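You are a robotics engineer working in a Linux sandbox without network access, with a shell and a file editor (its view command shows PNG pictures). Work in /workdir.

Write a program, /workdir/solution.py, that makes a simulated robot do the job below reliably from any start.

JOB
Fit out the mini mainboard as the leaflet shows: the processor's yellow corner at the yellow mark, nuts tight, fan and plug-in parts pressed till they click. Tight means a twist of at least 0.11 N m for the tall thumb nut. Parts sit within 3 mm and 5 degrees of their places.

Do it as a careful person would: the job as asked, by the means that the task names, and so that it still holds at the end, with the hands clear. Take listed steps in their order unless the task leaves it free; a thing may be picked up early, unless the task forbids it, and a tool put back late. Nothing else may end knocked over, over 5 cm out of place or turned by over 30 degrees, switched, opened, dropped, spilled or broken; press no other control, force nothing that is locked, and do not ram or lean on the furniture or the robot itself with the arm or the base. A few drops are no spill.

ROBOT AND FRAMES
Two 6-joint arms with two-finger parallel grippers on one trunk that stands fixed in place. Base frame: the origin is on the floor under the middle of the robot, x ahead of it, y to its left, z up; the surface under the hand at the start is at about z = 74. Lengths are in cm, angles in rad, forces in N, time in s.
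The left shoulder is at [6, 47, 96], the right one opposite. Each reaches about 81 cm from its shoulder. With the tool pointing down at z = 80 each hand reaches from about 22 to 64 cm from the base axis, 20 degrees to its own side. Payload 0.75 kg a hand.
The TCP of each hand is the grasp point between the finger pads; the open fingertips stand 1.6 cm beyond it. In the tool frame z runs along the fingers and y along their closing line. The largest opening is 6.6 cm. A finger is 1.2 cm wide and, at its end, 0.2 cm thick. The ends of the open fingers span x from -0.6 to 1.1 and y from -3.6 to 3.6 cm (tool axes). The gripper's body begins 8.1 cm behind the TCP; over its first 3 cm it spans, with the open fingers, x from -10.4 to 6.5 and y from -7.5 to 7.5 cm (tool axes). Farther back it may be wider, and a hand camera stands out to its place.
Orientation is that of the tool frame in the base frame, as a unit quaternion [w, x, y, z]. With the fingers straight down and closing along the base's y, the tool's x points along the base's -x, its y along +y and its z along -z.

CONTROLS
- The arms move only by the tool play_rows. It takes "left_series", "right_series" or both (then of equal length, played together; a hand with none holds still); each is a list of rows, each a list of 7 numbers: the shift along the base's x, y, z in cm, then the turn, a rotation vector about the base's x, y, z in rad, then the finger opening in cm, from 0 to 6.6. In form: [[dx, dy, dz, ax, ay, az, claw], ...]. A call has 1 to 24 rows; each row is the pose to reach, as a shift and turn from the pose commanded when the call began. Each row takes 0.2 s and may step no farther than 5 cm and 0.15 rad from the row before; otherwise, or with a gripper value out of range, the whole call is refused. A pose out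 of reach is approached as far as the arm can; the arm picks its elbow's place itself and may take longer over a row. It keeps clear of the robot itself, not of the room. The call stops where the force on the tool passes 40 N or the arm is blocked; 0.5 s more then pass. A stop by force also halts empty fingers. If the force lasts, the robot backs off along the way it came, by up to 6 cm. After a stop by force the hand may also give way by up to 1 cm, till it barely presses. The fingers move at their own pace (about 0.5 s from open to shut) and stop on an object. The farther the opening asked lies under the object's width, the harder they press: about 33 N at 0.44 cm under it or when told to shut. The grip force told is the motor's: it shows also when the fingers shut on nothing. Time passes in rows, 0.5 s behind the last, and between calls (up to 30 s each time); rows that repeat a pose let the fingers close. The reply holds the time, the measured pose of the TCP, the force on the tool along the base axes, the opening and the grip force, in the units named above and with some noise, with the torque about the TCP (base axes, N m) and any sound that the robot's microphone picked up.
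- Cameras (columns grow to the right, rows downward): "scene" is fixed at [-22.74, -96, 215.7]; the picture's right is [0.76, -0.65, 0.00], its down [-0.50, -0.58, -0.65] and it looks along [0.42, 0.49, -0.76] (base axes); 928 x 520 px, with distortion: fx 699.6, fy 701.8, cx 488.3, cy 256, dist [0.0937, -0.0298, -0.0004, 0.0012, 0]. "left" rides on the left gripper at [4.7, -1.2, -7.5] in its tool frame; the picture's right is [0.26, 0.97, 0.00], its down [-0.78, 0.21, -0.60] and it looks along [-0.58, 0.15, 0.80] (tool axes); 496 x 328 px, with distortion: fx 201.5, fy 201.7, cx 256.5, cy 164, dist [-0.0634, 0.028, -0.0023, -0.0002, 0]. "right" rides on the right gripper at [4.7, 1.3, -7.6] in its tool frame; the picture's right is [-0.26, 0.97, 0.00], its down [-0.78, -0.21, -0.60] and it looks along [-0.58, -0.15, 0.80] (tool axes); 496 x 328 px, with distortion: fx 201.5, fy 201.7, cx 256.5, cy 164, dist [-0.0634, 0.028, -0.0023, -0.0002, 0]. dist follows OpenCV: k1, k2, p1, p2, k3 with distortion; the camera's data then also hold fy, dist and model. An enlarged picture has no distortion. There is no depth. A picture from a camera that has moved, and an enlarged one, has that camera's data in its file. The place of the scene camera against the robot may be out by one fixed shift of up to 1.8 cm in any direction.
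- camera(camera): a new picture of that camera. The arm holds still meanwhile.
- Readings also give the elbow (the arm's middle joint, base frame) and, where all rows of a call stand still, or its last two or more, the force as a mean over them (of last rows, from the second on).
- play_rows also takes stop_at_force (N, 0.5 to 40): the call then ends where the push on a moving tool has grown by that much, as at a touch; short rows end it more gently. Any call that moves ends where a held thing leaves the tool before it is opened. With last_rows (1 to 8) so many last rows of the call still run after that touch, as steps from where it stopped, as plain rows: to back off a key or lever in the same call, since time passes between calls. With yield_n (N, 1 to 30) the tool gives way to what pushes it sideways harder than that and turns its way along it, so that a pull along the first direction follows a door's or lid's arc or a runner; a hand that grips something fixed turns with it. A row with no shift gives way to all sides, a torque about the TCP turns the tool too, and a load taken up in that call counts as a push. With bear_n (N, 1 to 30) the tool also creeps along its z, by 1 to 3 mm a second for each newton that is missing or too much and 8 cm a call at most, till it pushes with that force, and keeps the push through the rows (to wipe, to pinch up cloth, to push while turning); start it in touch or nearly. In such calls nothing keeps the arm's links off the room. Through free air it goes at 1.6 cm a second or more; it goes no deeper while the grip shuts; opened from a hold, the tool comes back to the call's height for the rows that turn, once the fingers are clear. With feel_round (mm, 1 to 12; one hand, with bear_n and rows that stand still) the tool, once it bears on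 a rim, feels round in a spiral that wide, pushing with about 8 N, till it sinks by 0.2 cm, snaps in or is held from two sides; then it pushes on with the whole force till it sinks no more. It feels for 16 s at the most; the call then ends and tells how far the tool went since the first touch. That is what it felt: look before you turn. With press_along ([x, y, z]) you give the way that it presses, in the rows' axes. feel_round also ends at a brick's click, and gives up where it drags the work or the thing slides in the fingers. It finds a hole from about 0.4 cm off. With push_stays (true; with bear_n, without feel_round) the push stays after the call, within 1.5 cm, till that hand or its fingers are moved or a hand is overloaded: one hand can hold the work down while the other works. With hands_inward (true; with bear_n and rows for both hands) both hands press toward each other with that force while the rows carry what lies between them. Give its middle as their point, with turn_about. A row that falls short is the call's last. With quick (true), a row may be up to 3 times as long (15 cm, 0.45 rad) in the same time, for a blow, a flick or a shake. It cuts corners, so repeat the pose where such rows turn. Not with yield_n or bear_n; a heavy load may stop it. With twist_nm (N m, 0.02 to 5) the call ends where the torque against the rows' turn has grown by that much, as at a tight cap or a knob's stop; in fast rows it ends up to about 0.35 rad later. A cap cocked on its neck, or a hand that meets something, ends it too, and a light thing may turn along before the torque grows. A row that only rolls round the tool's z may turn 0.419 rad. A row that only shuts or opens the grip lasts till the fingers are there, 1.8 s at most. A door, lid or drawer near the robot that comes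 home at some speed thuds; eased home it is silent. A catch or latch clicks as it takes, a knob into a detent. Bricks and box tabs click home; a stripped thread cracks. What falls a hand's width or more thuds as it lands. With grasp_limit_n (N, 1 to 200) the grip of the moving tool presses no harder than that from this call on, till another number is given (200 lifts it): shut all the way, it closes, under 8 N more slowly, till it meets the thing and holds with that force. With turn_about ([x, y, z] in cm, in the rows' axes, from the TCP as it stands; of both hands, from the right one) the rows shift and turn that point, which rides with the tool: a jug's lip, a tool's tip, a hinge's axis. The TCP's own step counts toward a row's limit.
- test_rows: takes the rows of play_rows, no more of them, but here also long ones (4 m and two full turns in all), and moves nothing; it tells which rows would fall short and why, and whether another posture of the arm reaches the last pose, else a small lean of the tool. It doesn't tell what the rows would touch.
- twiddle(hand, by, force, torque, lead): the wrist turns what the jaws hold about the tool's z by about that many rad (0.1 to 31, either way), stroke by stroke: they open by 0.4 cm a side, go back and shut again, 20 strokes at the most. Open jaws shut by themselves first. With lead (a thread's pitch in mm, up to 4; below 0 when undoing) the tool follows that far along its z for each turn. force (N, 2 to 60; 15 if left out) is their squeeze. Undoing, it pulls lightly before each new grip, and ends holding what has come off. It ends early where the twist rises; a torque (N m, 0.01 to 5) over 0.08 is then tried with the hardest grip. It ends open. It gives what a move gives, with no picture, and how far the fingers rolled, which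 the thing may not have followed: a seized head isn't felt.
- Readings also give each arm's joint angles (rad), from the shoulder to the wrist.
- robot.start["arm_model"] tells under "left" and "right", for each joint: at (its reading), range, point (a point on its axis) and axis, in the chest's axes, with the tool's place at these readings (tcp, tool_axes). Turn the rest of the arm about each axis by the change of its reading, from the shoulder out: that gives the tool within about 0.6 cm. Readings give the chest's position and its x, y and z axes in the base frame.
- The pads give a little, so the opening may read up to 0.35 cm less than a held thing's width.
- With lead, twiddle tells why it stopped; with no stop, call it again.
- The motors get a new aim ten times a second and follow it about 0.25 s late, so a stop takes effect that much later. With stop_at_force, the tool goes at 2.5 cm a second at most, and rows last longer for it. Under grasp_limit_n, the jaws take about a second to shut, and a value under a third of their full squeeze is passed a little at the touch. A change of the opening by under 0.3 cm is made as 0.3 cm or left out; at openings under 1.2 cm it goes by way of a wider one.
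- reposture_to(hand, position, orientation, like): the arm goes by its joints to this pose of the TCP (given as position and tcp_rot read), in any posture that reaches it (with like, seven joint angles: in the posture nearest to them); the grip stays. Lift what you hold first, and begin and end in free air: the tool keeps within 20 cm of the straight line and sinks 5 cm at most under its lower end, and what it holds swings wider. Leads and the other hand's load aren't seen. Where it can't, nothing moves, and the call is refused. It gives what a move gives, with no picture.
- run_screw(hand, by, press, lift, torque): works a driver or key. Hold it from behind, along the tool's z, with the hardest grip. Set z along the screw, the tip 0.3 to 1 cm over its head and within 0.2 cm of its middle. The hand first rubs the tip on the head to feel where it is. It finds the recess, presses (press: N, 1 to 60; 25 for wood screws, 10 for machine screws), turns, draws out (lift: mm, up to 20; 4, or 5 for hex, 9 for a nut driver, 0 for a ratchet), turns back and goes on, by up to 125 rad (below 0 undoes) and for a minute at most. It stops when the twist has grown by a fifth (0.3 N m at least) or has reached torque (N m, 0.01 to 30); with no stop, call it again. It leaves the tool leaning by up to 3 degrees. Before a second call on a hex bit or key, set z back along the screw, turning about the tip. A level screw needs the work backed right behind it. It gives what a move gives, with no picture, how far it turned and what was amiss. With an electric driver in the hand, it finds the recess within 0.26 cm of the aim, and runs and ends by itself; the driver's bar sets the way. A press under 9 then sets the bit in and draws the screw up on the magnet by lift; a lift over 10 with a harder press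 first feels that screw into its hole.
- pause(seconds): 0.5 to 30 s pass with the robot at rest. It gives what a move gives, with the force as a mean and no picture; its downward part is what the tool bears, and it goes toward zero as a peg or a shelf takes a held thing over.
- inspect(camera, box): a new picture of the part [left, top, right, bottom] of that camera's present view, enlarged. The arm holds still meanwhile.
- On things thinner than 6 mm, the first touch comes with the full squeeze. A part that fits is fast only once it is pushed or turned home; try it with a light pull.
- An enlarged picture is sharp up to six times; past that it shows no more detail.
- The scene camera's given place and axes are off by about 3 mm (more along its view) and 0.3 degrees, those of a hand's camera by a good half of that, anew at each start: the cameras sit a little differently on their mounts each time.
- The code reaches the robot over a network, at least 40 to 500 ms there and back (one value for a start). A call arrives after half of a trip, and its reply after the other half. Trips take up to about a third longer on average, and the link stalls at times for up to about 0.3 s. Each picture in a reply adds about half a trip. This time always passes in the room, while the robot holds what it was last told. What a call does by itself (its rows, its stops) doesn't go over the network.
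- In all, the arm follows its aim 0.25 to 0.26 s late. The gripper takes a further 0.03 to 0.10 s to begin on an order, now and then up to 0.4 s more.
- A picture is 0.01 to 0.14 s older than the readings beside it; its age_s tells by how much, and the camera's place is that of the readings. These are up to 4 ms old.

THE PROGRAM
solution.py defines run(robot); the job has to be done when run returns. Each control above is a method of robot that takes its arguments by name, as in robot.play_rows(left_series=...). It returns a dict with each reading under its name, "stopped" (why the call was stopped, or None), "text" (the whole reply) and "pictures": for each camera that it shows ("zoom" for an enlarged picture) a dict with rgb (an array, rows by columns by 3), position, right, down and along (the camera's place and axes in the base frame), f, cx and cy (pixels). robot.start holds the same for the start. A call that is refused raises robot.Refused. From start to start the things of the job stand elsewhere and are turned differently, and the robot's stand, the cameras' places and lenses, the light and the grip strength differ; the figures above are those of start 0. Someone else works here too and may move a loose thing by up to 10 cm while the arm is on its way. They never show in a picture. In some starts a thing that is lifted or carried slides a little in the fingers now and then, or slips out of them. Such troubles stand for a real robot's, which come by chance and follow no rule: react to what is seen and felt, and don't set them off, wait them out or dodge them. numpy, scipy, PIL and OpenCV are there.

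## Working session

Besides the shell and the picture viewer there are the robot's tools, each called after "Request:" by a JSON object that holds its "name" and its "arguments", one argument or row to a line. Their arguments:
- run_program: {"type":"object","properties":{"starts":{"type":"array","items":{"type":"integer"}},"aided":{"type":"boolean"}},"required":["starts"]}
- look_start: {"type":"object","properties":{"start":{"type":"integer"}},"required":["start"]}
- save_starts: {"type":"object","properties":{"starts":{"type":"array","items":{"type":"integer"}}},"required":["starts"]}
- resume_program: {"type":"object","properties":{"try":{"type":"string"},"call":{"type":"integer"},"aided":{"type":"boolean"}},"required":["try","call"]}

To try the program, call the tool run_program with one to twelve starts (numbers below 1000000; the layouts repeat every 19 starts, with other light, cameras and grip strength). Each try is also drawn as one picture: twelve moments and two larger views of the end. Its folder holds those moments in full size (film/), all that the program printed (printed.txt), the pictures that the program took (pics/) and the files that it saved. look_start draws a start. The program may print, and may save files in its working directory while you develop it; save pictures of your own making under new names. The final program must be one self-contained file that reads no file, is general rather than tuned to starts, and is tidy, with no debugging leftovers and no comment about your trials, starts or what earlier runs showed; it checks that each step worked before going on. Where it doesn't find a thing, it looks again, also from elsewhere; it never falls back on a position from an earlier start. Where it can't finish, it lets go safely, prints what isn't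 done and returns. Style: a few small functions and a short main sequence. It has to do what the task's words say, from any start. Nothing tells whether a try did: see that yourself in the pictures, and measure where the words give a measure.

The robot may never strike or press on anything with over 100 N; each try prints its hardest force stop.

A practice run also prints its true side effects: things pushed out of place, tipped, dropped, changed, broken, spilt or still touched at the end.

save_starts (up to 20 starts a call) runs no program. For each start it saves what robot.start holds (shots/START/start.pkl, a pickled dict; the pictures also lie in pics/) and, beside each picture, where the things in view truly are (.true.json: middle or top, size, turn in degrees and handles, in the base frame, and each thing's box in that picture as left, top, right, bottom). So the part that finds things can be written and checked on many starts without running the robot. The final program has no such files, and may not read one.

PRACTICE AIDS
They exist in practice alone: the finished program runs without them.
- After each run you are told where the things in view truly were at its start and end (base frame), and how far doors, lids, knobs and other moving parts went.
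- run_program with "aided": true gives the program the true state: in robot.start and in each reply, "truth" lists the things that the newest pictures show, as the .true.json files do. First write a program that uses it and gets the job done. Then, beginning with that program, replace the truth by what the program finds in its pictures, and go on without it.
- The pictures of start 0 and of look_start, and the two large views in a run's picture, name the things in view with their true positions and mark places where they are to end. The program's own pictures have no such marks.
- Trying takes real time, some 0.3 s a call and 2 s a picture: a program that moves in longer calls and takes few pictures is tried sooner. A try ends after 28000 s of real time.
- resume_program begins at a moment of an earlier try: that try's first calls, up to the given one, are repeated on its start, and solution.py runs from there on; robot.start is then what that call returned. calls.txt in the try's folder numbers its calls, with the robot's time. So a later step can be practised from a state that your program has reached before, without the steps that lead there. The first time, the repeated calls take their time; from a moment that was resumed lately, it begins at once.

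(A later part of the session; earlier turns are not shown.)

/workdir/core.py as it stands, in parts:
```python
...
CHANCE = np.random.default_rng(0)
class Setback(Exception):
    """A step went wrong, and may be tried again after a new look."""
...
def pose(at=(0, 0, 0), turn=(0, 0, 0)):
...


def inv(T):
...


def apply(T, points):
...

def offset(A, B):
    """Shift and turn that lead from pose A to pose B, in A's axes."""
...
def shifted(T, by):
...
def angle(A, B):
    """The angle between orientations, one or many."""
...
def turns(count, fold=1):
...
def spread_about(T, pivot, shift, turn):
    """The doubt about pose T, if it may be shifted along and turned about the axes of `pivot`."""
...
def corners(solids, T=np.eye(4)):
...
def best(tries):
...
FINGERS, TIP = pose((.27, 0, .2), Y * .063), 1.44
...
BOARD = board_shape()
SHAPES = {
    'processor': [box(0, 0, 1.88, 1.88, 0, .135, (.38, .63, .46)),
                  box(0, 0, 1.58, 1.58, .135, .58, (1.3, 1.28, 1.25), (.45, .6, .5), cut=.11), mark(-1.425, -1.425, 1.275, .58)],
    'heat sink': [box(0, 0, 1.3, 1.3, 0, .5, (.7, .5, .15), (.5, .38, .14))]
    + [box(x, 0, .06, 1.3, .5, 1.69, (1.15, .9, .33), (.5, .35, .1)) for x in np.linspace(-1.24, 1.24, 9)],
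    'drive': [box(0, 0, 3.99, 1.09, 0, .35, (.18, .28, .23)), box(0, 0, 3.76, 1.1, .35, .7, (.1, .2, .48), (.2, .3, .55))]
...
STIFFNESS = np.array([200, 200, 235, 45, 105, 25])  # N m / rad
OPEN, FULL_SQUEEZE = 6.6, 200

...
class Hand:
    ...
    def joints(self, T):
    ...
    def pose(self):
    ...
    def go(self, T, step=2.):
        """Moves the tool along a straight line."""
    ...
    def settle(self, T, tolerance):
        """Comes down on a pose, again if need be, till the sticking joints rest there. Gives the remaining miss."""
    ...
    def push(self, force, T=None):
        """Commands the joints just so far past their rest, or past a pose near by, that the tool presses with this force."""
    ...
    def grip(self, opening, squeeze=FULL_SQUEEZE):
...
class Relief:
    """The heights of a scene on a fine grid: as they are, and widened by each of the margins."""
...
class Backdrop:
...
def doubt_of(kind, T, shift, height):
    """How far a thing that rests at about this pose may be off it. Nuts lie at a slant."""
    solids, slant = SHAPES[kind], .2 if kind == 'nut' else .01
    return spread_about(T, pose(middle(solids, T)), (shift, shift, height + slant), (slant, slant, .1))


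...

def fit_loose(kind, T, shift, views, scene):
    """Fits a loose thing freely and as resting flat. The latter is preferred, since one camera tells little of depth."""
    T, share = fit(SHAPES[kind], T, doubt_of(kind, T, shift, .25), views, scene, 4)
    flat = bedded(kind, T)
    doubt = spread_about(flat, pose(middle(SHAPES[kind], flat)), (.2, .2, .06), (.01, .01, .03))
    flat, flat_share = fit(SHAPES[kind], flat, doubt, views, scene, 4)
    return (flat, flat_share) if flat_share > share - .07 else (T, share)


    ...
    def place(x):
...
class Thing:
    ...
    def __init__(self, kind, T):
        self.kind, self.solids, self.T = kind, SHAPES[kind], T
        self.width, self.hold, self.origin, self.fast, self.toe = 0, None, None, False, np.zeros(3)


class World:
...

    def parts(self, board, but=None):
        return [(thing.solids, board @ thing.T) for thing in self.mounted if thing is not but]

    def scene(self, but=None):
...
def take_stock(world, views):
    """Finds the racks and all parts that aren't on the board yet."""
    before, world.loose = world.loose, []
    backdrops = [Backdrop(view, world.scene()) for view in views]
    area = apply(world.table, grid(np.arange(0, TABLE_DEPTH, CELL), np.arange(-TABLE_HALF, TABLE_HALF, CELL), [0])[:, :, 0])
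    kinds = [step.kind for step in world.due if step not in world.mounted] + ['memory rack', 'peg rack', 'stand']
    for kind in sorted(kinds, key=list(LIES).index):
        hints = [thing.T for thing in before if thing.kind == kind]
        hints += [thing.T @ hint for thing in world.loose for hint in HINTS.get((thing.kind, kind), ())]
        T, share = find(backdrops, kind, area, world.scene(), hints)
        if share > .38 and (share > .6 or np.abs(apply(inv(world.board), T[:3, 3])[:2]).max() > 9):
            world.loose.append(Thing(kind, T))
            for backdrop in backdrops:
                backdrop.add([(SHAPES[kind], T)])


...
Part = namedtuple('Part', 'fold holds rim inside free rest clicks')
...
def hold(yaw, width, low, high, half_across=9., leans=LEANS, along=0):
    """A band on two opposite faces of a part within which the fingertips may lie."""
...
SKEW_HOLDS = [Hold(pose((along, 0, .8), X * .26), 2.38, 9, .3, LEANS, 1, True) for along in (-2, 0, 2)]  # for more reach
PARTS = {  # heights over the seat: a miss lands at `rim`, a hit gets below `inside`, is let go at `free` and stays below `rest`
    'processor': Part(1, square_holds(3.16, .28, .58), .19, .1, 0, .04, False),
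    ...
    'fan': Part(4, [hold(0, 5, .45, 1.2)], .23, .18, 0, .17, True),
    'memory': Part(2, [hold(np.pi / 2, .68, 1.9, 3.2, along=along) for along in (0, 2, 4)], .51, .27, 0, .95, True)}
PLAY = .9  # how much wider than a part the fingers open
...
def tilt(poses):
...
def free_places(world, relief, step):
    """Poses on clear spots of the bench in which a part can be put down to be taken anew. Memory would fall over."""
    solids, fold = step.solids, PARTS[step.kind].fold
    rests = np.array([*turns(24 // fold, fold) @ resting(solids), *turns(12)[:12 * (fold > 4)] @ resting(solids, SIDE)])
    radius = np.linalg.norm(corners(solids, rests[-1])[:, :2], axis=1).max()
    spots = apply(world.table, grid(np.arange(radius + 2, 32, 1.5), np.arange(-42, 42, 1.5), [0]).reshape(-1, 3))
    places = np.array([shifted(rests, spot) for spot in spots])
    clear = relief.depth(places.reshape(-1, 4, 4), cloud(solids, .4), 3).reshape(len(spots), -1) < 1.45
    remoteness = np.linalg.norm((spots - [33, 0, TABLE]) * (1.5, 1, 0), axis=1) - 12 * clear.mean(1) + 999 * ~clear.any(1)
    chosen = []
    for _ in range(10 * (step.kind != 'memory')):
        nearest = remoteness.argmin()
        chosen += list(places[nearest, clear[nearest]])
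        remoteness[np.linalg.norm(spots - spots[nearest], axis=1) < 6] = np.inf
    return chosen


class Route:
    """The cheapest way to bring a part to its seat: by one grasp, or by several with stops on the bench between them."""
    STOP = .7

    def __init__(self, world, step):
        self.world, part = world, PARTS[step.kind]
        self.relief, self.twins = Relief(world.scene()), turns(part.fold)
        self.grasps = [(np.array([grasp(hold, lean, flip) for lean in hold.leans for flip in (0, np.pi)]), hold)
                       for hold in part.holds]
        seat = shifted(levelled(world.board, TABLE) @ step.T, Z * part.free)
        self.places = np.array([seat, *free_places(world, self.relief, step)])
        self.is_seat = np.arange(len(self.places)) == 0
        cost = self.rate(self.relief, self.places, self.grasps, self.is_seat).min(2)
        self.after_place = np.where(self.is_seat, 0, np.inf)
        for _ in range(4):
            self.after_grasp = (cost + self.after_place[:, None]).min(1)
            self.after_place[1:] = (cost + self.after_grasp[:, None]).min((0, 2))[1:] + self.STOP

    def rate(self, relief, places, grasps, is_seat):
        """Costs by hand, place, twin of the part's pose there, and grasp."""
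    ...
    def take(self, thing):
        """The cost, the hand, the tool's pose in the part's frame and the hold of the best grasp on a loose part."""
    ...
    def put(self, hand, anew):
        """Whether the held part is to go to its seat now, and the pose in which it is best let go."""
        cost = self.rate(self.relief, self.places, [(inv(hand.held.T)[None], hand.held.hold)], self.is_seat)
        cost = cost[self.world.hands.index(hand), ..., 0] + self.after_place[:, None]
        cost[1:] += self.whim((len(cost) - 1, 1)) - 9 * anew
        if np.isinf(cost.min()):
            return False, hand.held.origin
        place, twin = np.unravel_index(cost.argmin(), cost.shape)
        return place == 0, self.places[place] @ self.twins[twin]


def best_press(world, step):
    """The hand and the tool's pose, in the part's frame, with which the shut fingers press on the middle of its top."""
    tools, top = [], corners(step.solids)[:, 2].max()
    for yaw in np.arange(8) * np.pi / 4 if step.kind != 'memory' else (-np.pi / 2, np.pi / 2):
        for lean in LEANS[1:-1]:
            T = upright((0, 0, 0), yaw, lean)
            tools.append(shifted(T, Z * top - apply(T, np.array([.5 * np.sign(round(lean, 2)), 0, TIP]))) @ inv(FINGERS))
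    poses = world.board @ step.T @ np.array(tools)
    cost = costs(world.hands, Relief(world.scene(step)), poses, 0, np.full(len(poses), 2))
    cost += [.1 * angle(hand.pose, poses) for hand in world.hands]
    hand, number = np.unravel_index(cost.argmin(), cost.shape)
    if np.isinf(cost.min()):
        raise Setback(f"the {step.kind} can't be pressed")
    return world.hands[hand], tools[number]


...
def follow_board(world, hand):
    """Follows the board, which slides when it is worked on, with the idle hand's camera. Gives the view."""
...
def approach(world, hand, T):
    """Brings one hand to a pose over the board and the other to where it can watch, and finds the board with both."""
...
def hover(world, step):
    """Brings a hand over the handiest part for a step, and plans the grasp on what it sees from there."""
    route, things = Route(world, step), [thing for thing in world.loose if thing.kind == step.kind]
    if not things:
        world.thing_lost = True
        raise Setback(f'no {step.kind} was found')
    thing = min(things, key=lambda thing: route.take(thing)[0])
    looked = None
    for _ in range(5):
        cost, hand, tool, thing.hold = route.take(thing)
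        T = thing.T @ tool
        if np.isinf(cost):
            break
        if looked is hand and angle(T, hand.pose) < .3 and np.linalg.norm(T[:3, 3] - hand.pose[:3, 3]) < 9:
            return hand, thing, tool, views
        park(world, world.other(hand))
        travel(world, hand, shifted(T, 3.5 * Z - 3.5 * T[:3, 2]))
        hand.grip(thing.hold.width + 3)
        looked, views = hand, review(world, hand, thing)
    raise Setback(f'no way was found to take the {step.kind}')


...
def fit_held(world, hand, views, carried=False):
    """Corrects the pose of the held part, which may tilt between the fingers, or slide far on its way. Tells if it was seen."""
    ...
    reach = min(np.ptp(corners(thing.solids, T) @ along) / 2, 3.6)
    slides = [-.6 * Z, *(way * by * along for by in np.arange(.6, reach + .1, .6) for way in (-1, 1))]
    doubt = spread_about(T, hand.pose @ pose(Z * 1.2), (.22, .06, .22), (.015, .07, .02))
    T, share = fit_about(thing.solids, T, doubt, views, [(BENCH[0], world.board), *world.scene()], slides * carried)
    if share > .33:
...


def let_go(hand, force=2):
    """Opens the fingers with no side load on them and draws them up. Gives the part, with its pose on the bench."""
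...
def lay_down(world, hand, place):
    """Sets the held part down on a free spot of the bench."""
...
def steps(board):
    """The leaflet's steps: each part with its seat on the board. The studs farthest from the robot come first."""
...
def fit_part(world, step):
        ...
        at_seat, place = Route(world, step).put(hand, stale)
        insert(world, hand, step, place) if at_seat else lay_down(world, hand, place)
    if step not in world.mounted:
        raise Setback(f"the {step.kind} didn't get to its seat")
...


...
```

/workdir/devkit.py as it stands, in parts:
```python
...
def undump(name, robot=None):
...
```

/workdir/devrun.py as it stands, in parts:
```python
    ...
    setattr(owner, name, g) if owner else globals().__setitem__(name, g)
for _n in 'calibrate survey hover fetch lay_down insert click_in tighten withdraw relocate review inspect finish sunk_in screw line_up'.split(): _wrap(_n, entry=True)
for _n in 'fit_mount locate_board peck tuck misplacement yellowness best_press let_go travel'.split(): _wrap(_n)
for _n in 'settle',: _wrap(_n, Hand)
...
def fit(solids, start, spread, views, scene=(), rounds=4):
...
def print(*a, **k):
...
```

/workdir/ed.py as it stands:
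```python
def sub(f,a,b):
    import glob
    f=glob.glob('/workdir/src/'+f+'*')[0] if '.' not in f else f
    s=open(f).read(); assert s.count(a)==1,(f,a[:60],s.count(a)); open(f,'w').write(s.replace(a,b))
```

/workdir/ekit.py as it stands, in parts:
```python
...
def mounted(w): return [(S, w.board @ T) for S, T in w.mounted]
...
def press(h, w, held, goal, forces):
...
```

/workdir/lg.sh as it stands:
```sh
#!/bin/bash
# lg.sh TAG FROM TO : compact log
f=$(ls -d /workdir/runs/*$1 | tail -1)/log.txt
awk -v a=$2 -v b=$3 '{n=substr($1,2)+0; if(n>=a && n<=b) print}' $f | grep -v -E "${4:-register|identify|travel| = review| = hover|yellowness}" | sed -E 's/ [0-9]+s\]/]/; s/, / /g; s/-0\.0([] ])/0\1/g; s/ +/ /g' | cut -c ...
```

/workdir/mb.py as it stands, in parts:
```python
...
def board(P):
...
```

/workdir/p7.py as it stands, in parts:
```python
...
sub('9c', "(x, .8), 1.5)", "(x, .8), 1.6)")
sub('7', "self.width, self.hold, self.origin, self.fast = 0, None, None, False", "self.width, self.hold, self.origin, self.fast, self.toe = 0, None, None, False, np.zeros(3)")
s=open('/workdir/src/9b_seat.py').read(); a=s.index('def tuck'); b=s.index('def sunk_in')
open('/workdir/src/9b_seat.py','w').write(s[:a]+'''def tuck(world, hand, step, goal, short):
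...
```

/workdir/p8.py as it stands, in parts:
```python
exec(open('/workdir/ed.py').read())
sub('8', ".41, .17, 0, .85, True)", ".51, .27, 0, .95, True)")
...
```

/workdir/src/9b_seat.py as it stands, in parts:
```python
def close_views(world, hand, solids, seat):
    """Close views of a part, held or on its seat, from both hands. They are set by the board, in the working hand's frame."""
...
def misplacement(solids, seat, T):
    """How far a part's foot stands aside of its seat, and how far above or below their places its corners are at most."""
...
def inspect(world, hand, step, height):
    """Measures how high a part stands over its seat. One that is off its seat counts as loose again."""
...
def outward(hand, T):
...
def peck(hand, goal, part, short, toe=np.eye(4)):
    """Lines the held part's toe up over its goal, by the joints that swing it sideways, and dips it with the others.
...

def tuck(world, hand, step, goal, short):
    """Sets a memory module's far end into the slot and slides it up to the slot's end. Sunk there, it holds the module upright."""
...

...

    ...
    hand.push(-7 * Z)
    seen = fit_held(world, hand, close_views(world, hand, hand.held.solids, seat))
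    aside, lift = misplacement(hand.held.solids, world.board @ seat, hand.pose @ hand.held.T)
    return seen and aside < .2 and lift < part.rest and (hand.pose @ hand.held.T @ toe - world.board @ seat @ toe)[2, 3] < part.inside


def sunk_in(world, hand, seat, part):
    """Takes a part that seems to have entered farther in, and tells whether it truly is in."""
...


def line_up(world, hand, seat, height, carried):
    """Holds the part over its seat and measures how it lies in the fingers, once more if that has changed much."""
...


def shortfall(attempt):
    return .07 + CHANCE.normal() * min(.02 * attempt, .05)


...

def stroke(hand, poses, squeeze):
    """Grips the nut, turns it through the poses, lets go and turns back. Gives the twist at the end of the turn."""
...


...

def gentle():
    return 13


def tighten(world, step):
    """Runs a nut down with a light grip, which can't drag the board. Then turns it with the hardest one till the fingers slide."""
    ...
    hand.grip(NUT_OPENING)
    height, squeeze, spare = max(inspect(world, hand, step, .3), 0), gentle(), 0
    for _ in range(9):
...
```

```bash
cd /workdir; cat > tmp/edA.py <<'EOF'
exec(open('/workdir/ed.py').read())
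# ---- memory
sub('8_', """'memory': Part(2, [hold(np.pi / 2, .68, 1.9, 3.2, along=along) for along in (0, 2, 4)], .51, .27, 0, .95, True)}""",
 """'memory': Part(2, MEMORY_HOLDS, .51, .3, 0, .17, False)}""")
sub('8_', """PARTS = {  # heights""", """MEMORY_HOLDS = [hold(np.pi / 2, .68, 1.9, 3.2, along=along)._replace(rough=along > 1) for along in (0, 1, 2.5, 4)]
PARTS = {  # heights""")
sub('8_', """    \"\"\"Poses on clear spots of the bench in which a part can be put down to be taken anew. Memory would fall over.\"\"\"""",
 """    \"\"\"Poses on clear spots of the bench in which a part can be put down to be taken anew.\"\"\"""")
sub('8_', "for _ in range(10 * (step.kind != 'memory')):", "for _ in range(10):")
sub('8_', """    \"\"\"The cheapest way to bring a part to its seat: by one grasp, or by several with stops on the bench between them.\"\"\"
    STOP = .7
""", """    \"\"\"The cheapest way to bring a part to its seat: by one grasp, or by several with stops between them.

    A rough hold leads to a stop only. Stops are on the bench, but memory, which would fall over there, stops in its slot.\"\"\"
""")
sub('8_', """        self.places = np.array([seat, *free_places(world, self.relief, step)])
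""", """        stops, toll = ([seat], 1.7) if step.kind == 'memory' else (free_places(world, self.relief, step), .7)
        self.places = np.array([seat, *stops])
""")
sub('8_', "[1:] + self.STOP", "[1:] + toll")
sub('8_', "        return place == 0, self.places[place] @ self.twins[twin]", "        return np.allclose(self.places[place], self.places[0]), self.places[place] @ self.twins[twin]")
sub('8_', "for yaw in np.arange(8) * np.pi / 4 if step.kind != 'memory' else (-np.pi / 2, np.pi / 2):", "for yaw in np.arange(8) * np.pi / 4:")
sub('7_', """self.width, self.hold, self.origin, self.fast, self.toe = 0, None, None, False, np.zeros(3)""", """self.width, self.hold, self.origin, self.fast = 0, None, None, False""")
sub('7_', """    def parts(self, board, but=None):""", """    def on_board(self, T):
        return np.abs(apply(inv(self.board), T[:3, 3])[:2]).max() < 9

    def parts(self, board, but=None):""")
sub('7_', "(share > .6 or np.abs(apply(inv(world.board), T[:3, 3])[:2]).max() > 9)", "(share > .6 or not world.on_board(T))")
sub('9_', "thing = min(things, key=lambda thing: route.take(thing)[0])", "thing = min(things, key=lambda thing: route.take(thing)[0] - 5 * world.on_board(thing.T))")
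sub('5_', """    \"\"\"How far a thing that rests at about this pose may be off it. Nuts lie at a slant.\"\"\"
    solids, slant = SHAPES[kind], .2 if kind == 'nut' else .01""", """    \"\"\"How far a thing that rests at about this pose may be off it. Nuts lie at a slant, and memory leans in its slot.\"\"\"
    solids, slant = SHAPES[kind], {'nut': .2, 'memory': .04}.get(kind, .01)""")
s=open('src/9b_seat.py').read()
a=s.index('def tuck('); b=s.index('def sunk_in(')
s=s[:a]+'''def press(hand, forces, T):
    """Pushes straight down on the spot of pose T, harder and harder, till something clicks or gives way. Tells if it clicked."""
    hand.heard, height = False, hand.pose[2, 3]
    for force in forces:
        if not hand.heard and hand.pose[2, 3] > height - .7:
            hand.push(-Z * force, shifted(T, Z * (hand.pose - T)[2, 3]))
    return hand.heard


def fingertips(hand):
    """Where the fingertips lie on the held part."""
    return apply(inv(hand.held.T) @ FINGERS, Z * TIP)


def tuck(hand, goal, short):
    """Sets one end of a memory module into the slot, slides it up to the slot's end and lowers the rest. Tells if it seems in."""
    along, part = fingertips(hand)[1], PARTS['memory']
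    way = np.sign(along if abs(along) > .5 else goal[:3, 1] @ outward(hand, goal @ inv(hand.held.T)))
    toe, slant = pose(Y * way * 6.65), pose(turn=-X * way * .055)
    if peck(hand, goal @ toe @ pose(-Y * way * .45) @ slant @ inv(toe), part, short, toe)[2] > part.inside:
        return False
    hand.go(goal @ toe @ pose((0, way * .15, .1)) @ slant @ inv(hand.held.T @ toe), .12)
    hand.push(4 * way * goal[:3, 1] - 6 * Z)
    hand.push(-7 * Z)
    return True


def held_off(world, hand, seat):
    """Looks how far the held part is aside of its seat and above it."""
    seen = fit_held(world, hand, close_views(world, hand, hand.held.solids, seat))
    return misplacement(hand.held.solids, world.board @ seat, hand.pose @ hand.held.T) if seen else (np.inf, np.inf)


'''+s[b:]
a=s.index("    seen = fit_held(world, hand, close_views(world, hand, hand.held.solids, seat))\n    aside, lift = misplacement(hand.held.solids, world.board @ seat, hand.pose @ hand.held.T)\n    return seen and aside < .16")
b=s.index('def line_up(')
s=s[:a]+'''    aside, lift = held_off(world, hand, seat)
    return aside < .16 and lift < part.inside + .03


'''+s[b:]
a=s.index('def shortfall('); b=s.index('def stroke(')
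s=s[:a]+'''def tries_at(world, hand, step, seat, count, looks):
    """Brings the held part over its seat. Gives goals and shortfalls for pecks, spread ever wider, with a new look at times."""
    rim = PARTS[step.kind].rim
    approach(world, hand, shifted(world.board @ seat @ inv(hand.held.T), Z * (rim + 6)))
    for attempt in range(count):
        if attempt % looks == 0:
            line_up(world, hand, seat, rim + 1.1, attempt == 0)
        else:
            follow_board(world, hand)
        spread = CHANCE.normal(size=3) * np.minimum(attempt * np.array([.01, .01, .02]), .05)
        yield shifted(world.board @ seat, spread * (1, 1, 0)), .07 + spread[2]
    raise Setback(f"the {step.kind} didn't go in")


def insert(world, hand, step, seat):
    """Feels the held part into its seat and lets it go there."""
    part = PARTS[step.kind]
    for goal, short in tries_at(world, hand, step, seat, 12, 3):
        hand.heard = False
        if peck(hand, goal, part, short)[2] < part.inside + .05 * (not part.free) and sunk_in(world, hand, seat, part):
            let_go(hand)
            world.mounted.append(step)
            step.fast = hand.heard
            return inspect(world, hand, step, part.rest / 2)


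def plug(world, hand, step, seat):
    """Presses a memory module into its slot till it clicks. One that is held too badly for that is left in it, to be taken anew."""
    for goal, short in tries_at(world, hand, step, seat, 8, 1):
        if not tuck(hand, goal, short) or held_off(world, hand, seat)[0] > .3:
            continue
        if press(hand, (12, 17, 21, 25), hand.pose):
            let_go(hand, 4)
            world.mounted.append(step)
            return inspect(world, hand, step, 0)
        hand.push(-7 * Z)
        aside, _ = held_off(world, hand, seat)
        _, along, depth = fingertips(hand)
        if (abs(along) > 1.5 or depth < 1.1) and aside < .2 and (hand.pose @ hand.held.T - world.board @ seat)[2, 3] < .46:
            return world.loose.append(let_go(hand, 8))


def click_in(world, step):
    """Presses on a part with the fingertips till it clicks."""
    hand, tool = best_press(world, step)
    aside = CHANCE.normal(size=3) * np.ptp(corners(step.solids), axis=0) * (.05, .05, 0) * bool(world.setbacks)
    approach(world, hand, shifted(world.board @ step.T @ tool, Z * 2.5))
    hand.grip(0)
    T = world.board @ step.T @ shifted(tool, aside)
    hand.settle(shifted(T, Z * (PARTS[step.kind].rest + .5)), .08)
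    hand.heard = False
    hand.go(T, .25)
    clicked = hand.heard or press(hand, (10, 17, 22, 26, 30, 33), T)
    step.fast |= clicked
    hand.push(0 * Z)
    hand.go(shifted(T, Z * 3.5))
    hand.grip(4)
    if inspect(world, hand, step, 0) > (.2 if clicked else .1 if step.fast else .05):
        raise Setback(f"the {step.kind} didn't click")


'''+s[b:]
s=s.replace('''def gentle():
    return 13


''','').replace("gentle(), 0","LIGHT_SQUEEZE, 0")
open('src/9b_seat.py','w').write(s)
sub('4_', "OPEN, FULL_SQUEEZE = 6.6, 200", "OPEN, FULL_SQUEEZE, LIGHT_SQUEEZE = 6.6, 200, 13")
sub('9c', """        insert(world, hand, step, place) if at_seat else lay_down(world, hand, place)
""", """        if at_seat:
            seat = step.T @ min(turns(PARTS[step.kind].fold), key=lambda twin: angle(world.board @ step.T @ twin, place))
            (plug if step.kind == 'memory' else insert)(world, hand, step, seat)
        else:
            lay_down(world, hand, place)
""")
sub('9_', """    doubt = spread_about(T, hand.pose @ pose(Z * 1.2), (.22, .06, .22), (.015, .07, .02))
""", """    roll = .03 if thing.kind == 'memory' else .017
    doubt = spread_about(T, hand.pose @ pose(Z * 1.2), (.22, .06, .22), (roll, .07, roll))
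""")
sub('/workdir/devrun.py', "lay_down insert click_in", "lay_down insert plug click_in")
sub('/workdir/devrun.py', "peck tuck misplacement", "peck tuck press fingertips misplacement")
EOF
python3 tmp/edA.py; cat sf.py; cat mv.py; cat rv.py
```

```text
exec(open('/workdir/rv.py').read().split("if __name__")[0])
exec('def shape_fit'+open('/workdir/dv.py').read().split('def shape_fit')[1].replace("around(T)","around(i,T)").replace("around=lambda T:()","around=lambda i,T:()").split('def colours_of')[0])
def gather(tags,kind,who=('fetch','identify','fit_held','inspect'),least=.5,most=30):
    views,Ts,sc=[],[],[]; seen=set()
    for tag in tags:
        r=rec(tag)
        for f in r['fits']:
            if f['kind']==kind and f['who'][0] in who and f['share']>least:
                for m in f['views']:
                    if (tag,m['number']) in seen or m['f']/np.linalg.norm(m['T'][:3,3]-f['T'][:3,3])<25: continue
                    seen.add((tag,m['number'])); views.append(revive(r,m)); Ts.append(f['T']); sc.append(f['scene'])
    k=np.random.default_rng(0).permutation(len(views))[:most]
    return [views[i] for i in k],[Ts[i] for i in k],[sc[i] for i in k]
# mv.py start:fit# ... -> tmp/a.png
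exec(open('/workdir/rv.py').read().split("if __name__")[0])
import os
RUN=os.environ.get('RUN','050'); ims=[]; R={}
for a in sys.argv[1:]:
    s,k=a.split(':'); r=R.get(s) or R.setdefault(s,rec(f'{RUN}_start{s}')); f=r['fits'][int(k)]
    for m in f['views']:
        v=revive(r,m); im=draw(v,f['solids'] or v.shape,f['T'],f['scene'],float(os.environ.get('S',1)))
        cv2.putText(im,f"{s}#{k} {f['who'][0]} {m['number']} {f['share']:.2f}",(5,18),0,.55,(255,255,0),2); ims.append(im)
save(ims,'tmp/a.png',min(len(ims),int(os.environ.get('N',4))))
exec(open('/workdir/core.py').read()); exec(open('/workdir/devkit.py').read())
import glob, json, sys
def rundir(tag): return glob.glob(f'/workdir/runs/*{tag}')[-1] if '/' not in tag else tag
def rec(tag):
    d = rundir(tag); r = undump(d + '/rec.pkl'); r['dir'] = d; return r
def revive(r, m):
    if 'files' not in r:
        files = sorted(glob.glob(r['dir'] + '/pics/*_zoom.png'), key=lambda f: int(f.split('/')[-1].split('_')[0]))
        calls = [l[0] for l in r['log'] if l[1] == 'inspect']; r['files'] = dict(zip(calls[::-1], files[::-1]))
    f = r['files'][m['number']]
    rgb = cv2.imread(f)[..., ::-1]
    v = View(dict(rgb=rgb, f=m['f'], cx=m['centre'][0] + .5, cy=m['centre'][1] + .5), m['T'], rgb.mean((0, 1)) / m['mean'])
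    v.covers, v.number, v.shape = m['covers'], m['number'], m['shape']; return v
def show(r, ks, name='tmp/a.png', s=1.5, n=2, T=None):
    ims = []
    for k in ks:
        f = r['fits'][k]
        for m in f['views']:
            v = revive(r, m); im = draw(v, f['solids'] or v.shape, f['T'] if T is None else T, f['scene'], s)
            cv2.putText(im, f"#{k} {f['who'][0]} {f['kind']} {m['number']} {f['share']:.2f}", (5, 18), 0, .6, (255, 255, 0), 2); ims.append(im)
    save(ims, name, min(n, len(ims)))
exec('def free_mask' + open('/workdir/sv.py').read().split('def free_mask')[1])
def survey_views(r): return [revive(r, m) for m in [f for f in r['fits'] if f['who'][0] == 'furnish'][1]['views']]
if __name__ == '__main__' and len(sys.argv) > 2 and sys.argv[0].endswith('rv.py'):
    show(rec(sys.argv[1]), map(int, sys.argv[2:]))
```

```bash
cd /workdir; grep -h EXP runs/056_*/log.txt | grep open | grep -v CLICK | sed -E 's/^\[[0-9]+ [0-9]+s\] +EXP //' | awk -F'|' '{split($1,a," "); print a[5],a[6],a[7],"|",$3,"|",$4}' | cut -c1-150 | sort -k6 | head -50
```

```text
H0 R8 W1.05 |  x-0.02 y-0.00 z0.34 toe0.20 r0.8  |  open 1.8/5.4/t1 dz-0.58 1.8/5.4/t1 s0.63 x-0.04 y-0.02 z0.36 toe0.20 r0.8
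H0 R8 W1.48 |  x-0.03 y-0.01 z0.45 toe0.13 r1.3  |  open 1.9/5.9/t9 dz0.04 1.9/5.9/t9 s0.61 x-0.03 y0.01 z0.69 toe0.35 r7.9
H0 R2 W1.05 |  x0.11 y-0.01 z0.45 toe0.31 r0.0  |  open 1.7/5.4/t2 dz-0.03 1.7/5.4/t2 s0.57 x0.11 y-0.01 z0.44 toe0.30 r0.1
H0 R2 W1.48 |  x0.08 y-0.01 z0.49 toe0.40 r0.1  |  open 2.1/5.7/t10 dz0.02 2.1/5.7/t10 s0.71 x0.07 y0.02 z0.70 toe0.58 r-9.0
H0 R8 W1.05 |  x-0.05 y-0.02 z0.49 toe0.23 r-0.1  |  open 2.0/5.9/t5 dz0.01 2.0/5.9/t5 s0.78 x-0.05 y0.00 z0.72 toe0.43 r-4.3
H0 R2 W1.05 |  x0.01 y-0.03 z0.34 toe0.12 r1.3  |  open 1.8/5.5/t2 dz0.13 1.8/5.5/t2 s0.64 x0.00 y-0.04 z0.35 toe0.13 r1.4
H0 R2 W1.48 |  x0.03 y-0.03 z0.47 toe0.17 r0.8  |  open 1.9/5.9/t9 dz0.03 1.9/5.9/t9 s0.57 x0.03 y-0.02 z0.71 toe0.38 r7.8
H0 R2 W1.48 |  x-0.04 y-0.03 z0.50 toe0.21 r0.3  |  open 2.0/5.8/t13 dz0.00 2.0/5.8/t13 s0.87 x-0.04 y-0.02 z0.73 toe0.46 r-12.3
H0 R8 W1.05 |  x0.09 y-0.03 z0.51 toe0.10 r0.3  |  open 1.7/6.0/t11 dz0.31 1.7/6.0/t11 s0.37 x0.09 y-0.08 z0.67 toe0.15 r5.7
H0 R8 W1.48 |  x-0.16 y-0.03 z0.58 toe0.16 r-0.1  |  open 1.9/6.0/t19 dz-0.64 1.9/6.0/t19 s0.43 x-0.19 y-0.02 z0.65 toe0.27 r-8.9
H1 R2 W1.05 |  x-0.11 y-0.04 z0.29 toe0.06 r1.0  |  open 1.7/5.3/t1 dz0.02 1.7/5.3/t1 s0.71 x-0.10 y-0.04 z0.30 toe0.07 r1.1
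H0 R8 W1.48 |  x0.05 y-0.04 z0.40 toe0.02 r0.3  |  open 1.5/5.6/t3 dz-0.00 1.5/5.6/t3 s0.66 x0.05 y-0.05 z0.39 toe0.00 r0.2
H0 R8 W1.48 |  x0.05 y-0.04 z0.42 toe0.33 r0.7  |  open 1.9/5.3/t1 dz-0.32 1.9/5.3/t1 s0.79 x0.05 y-0.04 z0.41 toe0.31 r0.7
H0 R2 W1.05 |  x0.06 y-0.05 z0.44 toe0.26 r0.4  |  open 1.8/5.4/t1 dz-0.00 1.8/5.4/t1 s0.61 x0.06 y-0.05 z0.44 toe0.25 r0.1
H0 R8 W1.48 |  x0.12 y-0.05 z0.54 toe0.16 r0.3  |  open 1.8/6.0/t9 dz-0.59 1.8/6.0/t9 s0.73 x0.13 y-0.05 z0.65 toe0.20 r5.4
H0 R8 W1.05 |  x0.06 y-0.05 z0.55 toe0.06 r0.6  |  open 1.8/6.1/t6 dz0.03 1.8/6.1/t6 s0.67 x0.05 y-0.03 z0.74 toe0.20 r3.3
H0 R8 W1.48 |  x0.10 y-0.06 z0.48 toe0.24 r0.4  |  open 1.9/5.9/t13 dz0.01 1.9/5.9/t13 s0.44 x0.11 y-0.02 z0.67 toe0.39 r6.9
H1 R8 W1.05 |  x-0.04 y-0.06 z0.48 toe0.37 r-0.5  |  open 2.2/5.6/t2 dz-0.22 2.2/5.6/t2 s0.66 x-0.03 y-0.05 z0.64 toe0.54 r3.4
H0 R8 W1.05 |  x0.04 y-0.06 z0.51 toe0.16 r0.6  |  open 1.9/5.9/t3 dz0.00 1.9/5.9/t3 s0.70 x-0.04 y-0.05 z0.75 toe0.38 r-1.5
H0 R8 W1.48 |  x0.06 y-0.08 z0.66 toe0.23 r-0.1  |  open 1.5/6.2/t17 dz0.00 1.5/6.2/t17 s0.61 x0.02 y-0.07 z0.83 toe0.23 r-9.7
H1 R2 W1.48 |  x0.13 y-0.11 z0.33 toe0.00 r0.4  |  open 1.7/5.5/t15 dz0.01 1.7/5.5/t15 s0.35 x0.15 y-0.12 z0.31 toe-0.01 r7.6
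H0 R2 W1.48 |  x0.01 y0.00 z0.55 toe0.18 r0.7  |  open 1.8/6.0/t8 dz0.00 1.8/6.0/t8 s0.60 x0.01 y0.02 z0.71 toe0.31 r7.3
H1 R8 W1.48 |  x-0.17 y0.01 z0.33 toe0.19 r0.2  |  open 1.7/5.7/t14 dz-0.44 1.7/5.7/t14 s0.63 x-0.14 y0.00 z0.27 toe0.16 r-7.9
H0 R2 W1.48 |  x0.02 y0.01 z0.48 toe0.08 r-0.4  |  open 1.7/6.1/t10 dz-0.01 1.7/6.1/t10 s0.76 x-0.00 y0.02 z0.73 toe0.27 r-8.7
H0 R8 W1.48 |  x0.04 y0.01 z0.51 toe0.05 r0.1  |  open 1.6/6.2/t10 dz0.00 1.6/6.2/t10 s0.62 x0.05 y0.05 z0.71 toe0.18 r7.8
H0 R8 W1.05 |  x-0.20 y0.01 z0.57 toe0.40 r-0.5  |  open 2.0/5.6/t8 dz-0.71 2.0/5.6/t8 s0.48 x-0.14 y-0.02 z0.56 toe0.37 r5.4
H0 R2 W1.05 |  x0.04 y0.01 z0.61 toe0.23 r1.0  |  open 1.8/5.9/t5 dz0.05 1.8/5.9/t5 s0.68 x0.04 y0.02 z0.71 toe0.33 r4.1
H0 R8 W1.48 |  x0.10 y0.02 z0.43 toe0.17 r-0.7  |  open 1.6/5.5/t3 dz-0.61 1.6/5.5/t3 s0.52 x0.08 y0.01 z0.41 toe0.13 r-0.4
H0 R8 W1.48 |  x0.01 y0.02 z0.49 toe0.12 r0.1  |  open 1.6/5.5/t3 dz0.01 1.6/5.5/t3 s0.63 x-0.02 y-0.02 z0.44 toe0.04 r-0.6
H1 R8 W1.05 |  x-0.21 y0.04 z-0.12 toe-0.51 r1.1  |  open 1.7/5.4/t4 dz0.00 1.7/5.4/t4 s0.46 x-0.20 y0.05 z-0.10 toe-0.51 r0.7
H1 R8 W1.48 |  x-0.24 y0.04 z0.27 toe0.16 r0.1  |  open 1.8/5.2/t6 dz-0.35 1.8/5.2/t6 s0.57 x-0.24 y0.04 z0.26 toe0.17 r-0.8
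H0 R8 W1.05 |  x-0.10 y0.04 z0.40 toe0.08 r0.6  |  open 1.8/6.0/t4 dz-0.29 1.8/6.0/t10 s0.63 x-0.12 y0.04 z0.64 toe0.20 r-6.6
H0 R8 W1.48 |  x0.06 y0.04 z0.47 toe0.15 r0.6  |  open 1.8/6.0/t7 dz-0.65 1.8/6.0/t7 s0.59 x0.07 y0.05 z0.71 toe0.35 r5.7
H0 R2 W1.48 |  x0.04 y0.08 z0.44 toe0.27 r0.1  |  open 1.5/5.5/t15 dz-0.01 1.5/5.5/t15 s0.67 x0.05 y0.01 z0.37 toe0.00 r14.9
H0 R2 W1.05 |  x-0.13 y0.09 z0.34 toe0.40 r0.4  |  open 2.2/5.6/t10 dz0.00 2.2/5.6/t10 s0.77 x-0.15 y0.10 z0.54 toe0.60 r-4.2
H0 R8 W1.48 |  x0.08 y0.09 z0.76 toe0.32 r0.9  |  open 2.0/5.9/t9 dz0.00 2.0/5.9/t9 s0.60 x0.10 y0.04 z0.66 toe0.39 r7.9
H0 R2 W1.05 |  x-0.11 y0.13 z0.15 toe0.19 r1.1  |  open 1.3/4.7/t4 dz0.02 1.3/4.7/t4 s0.62 x-0.23 y0.21 z-0.01 toe0.04 r-7.9
H1 R2 W1.48 |  x-0.01 y0.13 z0.32 toe0.37 r1.2  |  open 1.9/5.3/t10 dz-0.01 1.9/5.3/t10 s0.72 x-0.01 y0.12 z0.34 toe0.39 r-6.8
H0 R8 W1.48 |  x-0.04 y0.13 z0.51 toe0.52 r0.3  |  open 2.0/5.5/t14 dz-0.45 2.0/5.5/t14 s0.47 x-0.07 y-0.03 z0.54 toe0.50 r11.9
H1 R8 W1.48 |  x-0.09 y0.20 z0.07 toe0.14 r1.1  |  open 1.8/5.2/t5 dz-0.33 1.8/5.2/t5 s0.62 x-0.14 y0.17 z0.12 toe0.17 r3.4
```

```bash
cd /workdir; cat t41.py | head -40; cat build.py; ls tmp/world*.pkl | tr '\n' ' '
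```

```text
exec(open('sv.py').read())
import sys, time
for n in map(int, sys.argv[1:]):
    w=undump(f'tmp/world{n}.pkl'); w.setbacks=0; out=[]
    for h in w.hands: h.q=h.wanted=h.joints(h.home)
    st=steps(w.board); w.mounted=st[:-2]; w.loose=[t for t in w.loose if t.kind in ('memory','memory rack','peg rack','stand')]
    for step in st[-2:]:
        s=''
        for al in (0,2,4):
            PARTS['memory']=PARTS['memory']._replace(holds=[hold(np.pi/2,.68,1.9,3.2,along=al)._replace(cost=0)])
            r=Route(w,step); things=[t for t in w.loose if t.kind=='memory']; thing=min(things,key=lambda t:r.take(t)[0]); c,h,G,hd=r.take(thing)
            s+=f' a{al}:{h.side[0]}{np.degrees(tilt(thing.T@G)):.0f} {c:.2f}'
            if al==0: s+=' (seat '+' '.join(f'{v:.2f}' for v in r.after_grasp.min(1))+')'
        w.loose.remove(thing); w.mounted.append(step); out.append(s)
    print(n%19,w.board[:2,3].round(),' |'.join(out),flush=True)
import sys,glob
parts=[open(f).read() for f in sorted(glob.glob('/workdir/src/[0-9]*.py'))]
core=''.join(p.rstrip('\n')+'\n\n\n' for p in parts).rstrip('\n')+'\n'
open('/workdir/core.py','w').write(core)
extra=''.join('\n\n'+open(f).read() for f in (['/workdir/devkit.py']+sys.argv[1:] if sys.argv[1:] else []))
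open('/workdir/solution.py','w').write(core+extra)
tmp/world19.pkl tmp/world20.pkl tmp/world21.pkl tmp/world22.pkl tmp/world23.pkl tmp/world24.pkl tmp/world25.pkl tmp/world26.pkl tmp/world27.pkl tmp/world28.pkl tmp/world29.pkl tmp/world30.pkl tmp/world31.pkl tmp/world32.pkl tmp/world33.pkl tmp/world34.pkl tmp/world35.pkl tmp/world36.pkl tmp/world37.pkl tmp/world38.pkl tmp/world39.pkl tmp/world40.pkl tmp/world42.pkl tmp/world44.pkl tmp/world46.pkl tmp/world47.pkl tmp/world48.pkl tmp/world49.pkl tmp/world50.pkl tmp/world52.pkl tmp/world55.pkl 
```

```bash
cd /workdir; python3 build.py; cat > t42.py <<'EOF'
exec(open('sv.py').read())
import sys, time
for n in map(int, sys.argv[1:]):
    w=undump(f'tmp/world{n}.pkl'); w.setbacks=0; out=[]
    for h in w.hands: h.q=h.wanted=h.joints(h.home)
    st=steps(w.board); w.mounted=st[:-2]; w.loose=[t for t in w.loose if t.kind in ('memory','memory rack','peg rack','stand')]
    for step in st[-2:]:
        r=Route(w,step); things=[t for t in w.loose if t.kind=='memory']; thing=min(things,key=lambda t:r.take(t)[0]); c,h,G,hd=r.take(thing)
        s=f' {h.side[0]}{np.degrees(tilt(thing.T@G)):.0f} al{hd.frame[1,3]:.1f} {c:.2f}'
        if c>1.2:
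            cost=r.rate(r.relief,r.places,r.grasps,[False,False]).min(2)[:,0].reshape(2,4,-1).min(2)
            s+=' seat '+str(cost.round(2).tolist())
            for t in things:
                cost=r.rate(Relief(w.scene(t)),t.T[None],r.grasps,[False]).min(2)[:,0].reshape(2,4,-1).min(2); s+=f' rack {t.T[:2,3].round()} '+str(cost.round(2).tolist())
        w.loose.remove(thing); w.mounted.append(step); out.append(s)
    print(n%19,w.board[:2,3].round(),' |'.join(out),flush=True)
EOF
echo 19 20 21 22 23 24 25 26 46 28 29 30 50 32 33 34 35 36 37 40 | xargs -n 3 -P 8 python3 t42.py | sort -n; nproc
```

```text
0 [45. -2.]  r4 al0.0 0.20 | r4 al0.0 0.17
1 [43.  7.]  l15 al0.0 0.69 | l31 al0.0 1.75 seat [[0.14, 0.28, 0.49, 0.68], [inf, 2.88, 1.92, 1.58]] rack [ 35. -10.] [[0.83, 0.84, 0.86, 1.04], [0.02, 0.17, 0.39, 0.61]]
2 [53.  6.]  r40 al1.0 3.85 seat [[1.45, 1.11, 1.17, 0.92], [7.33, 2.38, 1.71, 1.39]] rack [ 48. -11.] [[inf, inf, inf, inf], [0.05, 0.19, 0.4, 0.61]] rack [48. -7.] [[inf, inf, inf, 2.22], [0.12, 0.25, 0.45, 0.66]] | r33 al0.0 1.77 seat [[1.05, 1.01, 1.02, 1.1], [0.81, 0.81, 0.87, 1.02]] rack [ 48. -11.] [[inf, inf, inf, inf], [0.05, 0.19, 0.4, 0.61]]
2 [53.  6.]  r40 al1.0 3.89 seat [[1.44, 1.09, 1.16, 0.92], [7.37, 2.41, 1.5, 1.42]] rack [48. -7.] [[inf, inf, inf, 2.02], [0.12, 0.25, 0.45, 0.66]] rack [ 48. -11.] [[inf, inf, inf, inf], [0.05, 0.19, 0.4, 0.61]] | r33 al0.0 1.80 seat [[1.04, 1.0, 1.16, 1.06], [0.84, 0.84, 0.95, 1.01]] rack [ 48. -11.] [[inf, inf, inf, inf], [0.05, 0.19, 0.4, 0.61]]
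3 [38. -1.]  r4 al0.0 0.15 | r4 al0.0 0.15
4 [41.  3.]  r4 al0.0 0.22 | r4 al0.0 0.18
5 [49. -1.]  r13 al0.0 0.40 | r4 al0.0 0.34
6 [43.  6.]  r13 al0.0 0.42 | r13 al0.0 0.27
7 [35.  5.]  r15 al0.0 0.74 | r22 al0.0 0.92
8 [46.  1.]  r13 al0.0 0.26 | r4 al0.0 0.22
9 [48.  3.]  r22 al0.0 0.78 | r13 al0.0 0.37
10 [ 36. -11.]  r4 al0.0 0.13 | r4 al0.0 0.13
11 [43. -4.]  r4 al0.0 0.23 | r4 al0.0 0.21
12 [ 45. -12.]  r4 al0.0 0.14 | r4 al0.0 0.14
13 [41.  7.]  r13 al0.0 0.47 | r13 al0.0 0.36
14 [43.  0.]  r4 al0.0 0.29 | r4 al0.0 0.26
15 [53.  1.]  r22 al0.0 1.09 | r22 al0.0 0.73
16 [42. -7.]  r4 al0.0 0.22 | r4 al0.0 0.22
17 [42.  8.]  r22 al0.0 0.85 | r13 al0.0 0.43
18 [48. -3.]  r13 al0.0 0.23 | r4 al0.0 0.21
2
```

```bash
cd /workdir; cat > tmp/edA2.py <<'EOF'
exec(open('/workdir/ed.py').read())
sub('9b', """        hand.push(-7 * Z)
        aside, _ = held_off(world, hand, seat)
        _, along, depth = fingertips(hand)
        if (abs(along) > 1.5 or depth < 1.1) and aside < .2 and (hand.pose @ hand.held.T - world.board @ seat)[2, 3] < .46:
            return world.loose.append(let_go(hand, 8))
""", """        hand.push(-5 * Z)
        _, along, depth = fingertips(hand)
        if (abs(along) > 1.5 or depth < 1.1) and stands(world, hand, seat):
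            return world.loose.append(let_go(hand, 0))
""")
sub('9b', '''def plug(''', '''def stands(world, hand, seat):
    """Eases the grip on a memory module and tells whether it stands in its slot by itself. If not, it is gripped again."""
    thing = hand.held
    for opening in (0, 1.05):
        T = hand.pose @ thing.T
        hand.grip(opening)
        thing.T = inv(hand.pose) @ T
        aside, _ = held_off(world, hand, seat)
        miss = offset(world.board @ seat, hand.pose @ thing.T)
        if aside > .2 or miss[2] > .48 or abs(miss[4]) > .05:
            hand.grip(0)
            return False
    return True


def plug(''')
sub('/workdir/devrun.py', "sunk_in screw", "sunk_in stands screw")
# ---- fins, wider opening, careful descent
sub('3_', "SHAPES = {", "FINS = {'heat sink': X * .31, 'drive': Y * .347, 'cooler': X * .405}\nSHAPES = {")
sub('5_', '''def fit_loose(kind, T, shift, views, scene):
    """Fits a loose thing freely and as resting flat. The latter is preferred, since one camera tells little of depth."""
    T, share = fit(SHAPES[kind], T, doubt_of(kind, T, shift, .25), views, scene, 4)
''', '''def fit_loose(kind, T, shift, views, scene):
    """Fits a loose thing freely and as resting flat. The latter is preferred, since one camera tells little of depth."""
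    T, share = by_fins(kind, *fit(SHAPES[kind], T, doubt_of(kind, T, shift, .25), views, scene, 4), views, scene)
''')
sub('5_', '''def fit_loose(''', '''def by_fins(kind, T, share, views, scene):
    """A finned part also fits one fin aside of its place. Gives the best of the neighbouring fits."""
    starts = [T @ pose(way * FINS[kind]) for way in (-1, 1) if kind in FINS]
    return best([(T, share), *(fit(SHAPES[kind], start, np.repeat([.07, .015], 3), views, scene, 3) for start in starts)])


def fit_loose(''')
EOF
python3 tmp/edA2.py; python3 build.py; export RUN=055; ./lg.sh 055_start87 0 400 | grep -n -E "heat sink|settle|grip|!!" | head -40
```

```text
3:[5] grip left 1.5 -> 1.48 0.1
4:[7] grip left 4 -> 4.0 0.0
5:[9] grip left 6.6 -> 6.59 0.1
17:[33] grip right 1.5 -> 1.44 0.0
18:[35] grip right 4 -> 3.96 0.1
19:[37] grip right 6.6 -> 6.55 0.0
34:[59] grip left 1.2 -> 1.15 0.1
35:[86] grip right 1.2 -> 1.26 0.0
41:[114] grip left 6.16 -> 6.19 0.1
56:[117] grip left 4.06 -> 4.1 0.1
57:[121] settle left <29.79 14.35 78.52 y-78 t15> 0.200 -> [-0.008 -0.032 -0.063]
60:[129] settle left <29.78 14.34 77.27 y-78 t15> 0.090 -> [-0.063 -0.031 0.015]
61:[130] grip left 0 -> 3.1 32.1
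67:[147] settle left <44.01 -0.59 77.93 y-87 t16> 0.150 -> [0.063 0.018 0.026]
69:[154] settle left <44.01 -0.58 77.93 y-87 t16> 0.150 -> [0.028 -0.109 0.063]
71:[160] settle left <44.05 -0.61 77.93 y-87 t16> 0.150 -> [0.11 -0.01 0.013]
80:[172] grip left 4.0 -> 4.0 0.1
87:[177] ====== fit_part heat sink cpu 89 04:58:09
88:[177] fetch heat sink
89:[177] hover heat sink
90:[181] grip right 5.6 -> 5.54 0.0
91:[181] review right heat sink
96:[182] fit#67 fit_about heat sink [182] share 0.49 moved [0.35 -0.07 0.04] [0 0 -7.4]
97:[182] fit#68 fit_about heat sink [182] share 0.49 moved [-0.65 -0.07 0.06] [0 0.0 -7.5]
98:[182] fit#69 fit_about heat sink [182] share 0.49 moved [0.35 -1.07 0.04] [0 0 -7.4]
99:[182] fit#70 fit_about heat sink [182] share 0.46 moved [1.09 0.12 -0.07] [0.0 0 -7.3]
100:[182] fit#71 fit_about heat sink [182] share 0.49 moved [0.34 0.92 0.04] [0.0 0.0 -7.4]
101:[183] fit#72 fit_loose heat sink [182 183] share 0.62 moved [-0.08 -0.1 0.11] [-0.1 0 -0.2]
102:[183] fit#73 fit_loose heat sink [182 183] share 0.67 moved [-0.02 -0.01 0.03] [-0.1 -0.1 -0.1]
103:[183] fit#74 fit_loose heat sink [182 183] share 0.28 moved [-0.39 0.18 -0.29] [0.2 -0.1 0]
104:[183] fit#75 fit_loose heat sink [182 183] share 0.23 moved [-0.17 -0.21 0] [0.1 0.0 -0.1]
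105:[184] grip right 3.5 -> 3.46 0.1
106:[186] settle right <63.26 -29.45 78.31 y51 t15> 0.200 -> [0.015 0.006 0.008]
107:[187] fit#76 fit_loose heat sink [183 187] share 0.64 moved [0 -0.01 0.11] [0.0 0.0 0.0]
108:[187] fit#77 fit_loose heat sink [183 187] share 0.67 moved [-0.01 0 0.06] [0.1 -0.1 0.0]
109:[196] settle right <63.25 -29.46 76.26 y51 t15> 0.090 -> [0.105 0.024 0.261]
110:[197] grip right 0 -> 1.58 32.1
111:[197] !! fetch Setback the heat sink wasn't gripped as planned
114:[199] grip left 4.9 -> 4.9 0.2
116:[201] grip right 2.48 -> 2.48 0.0
```

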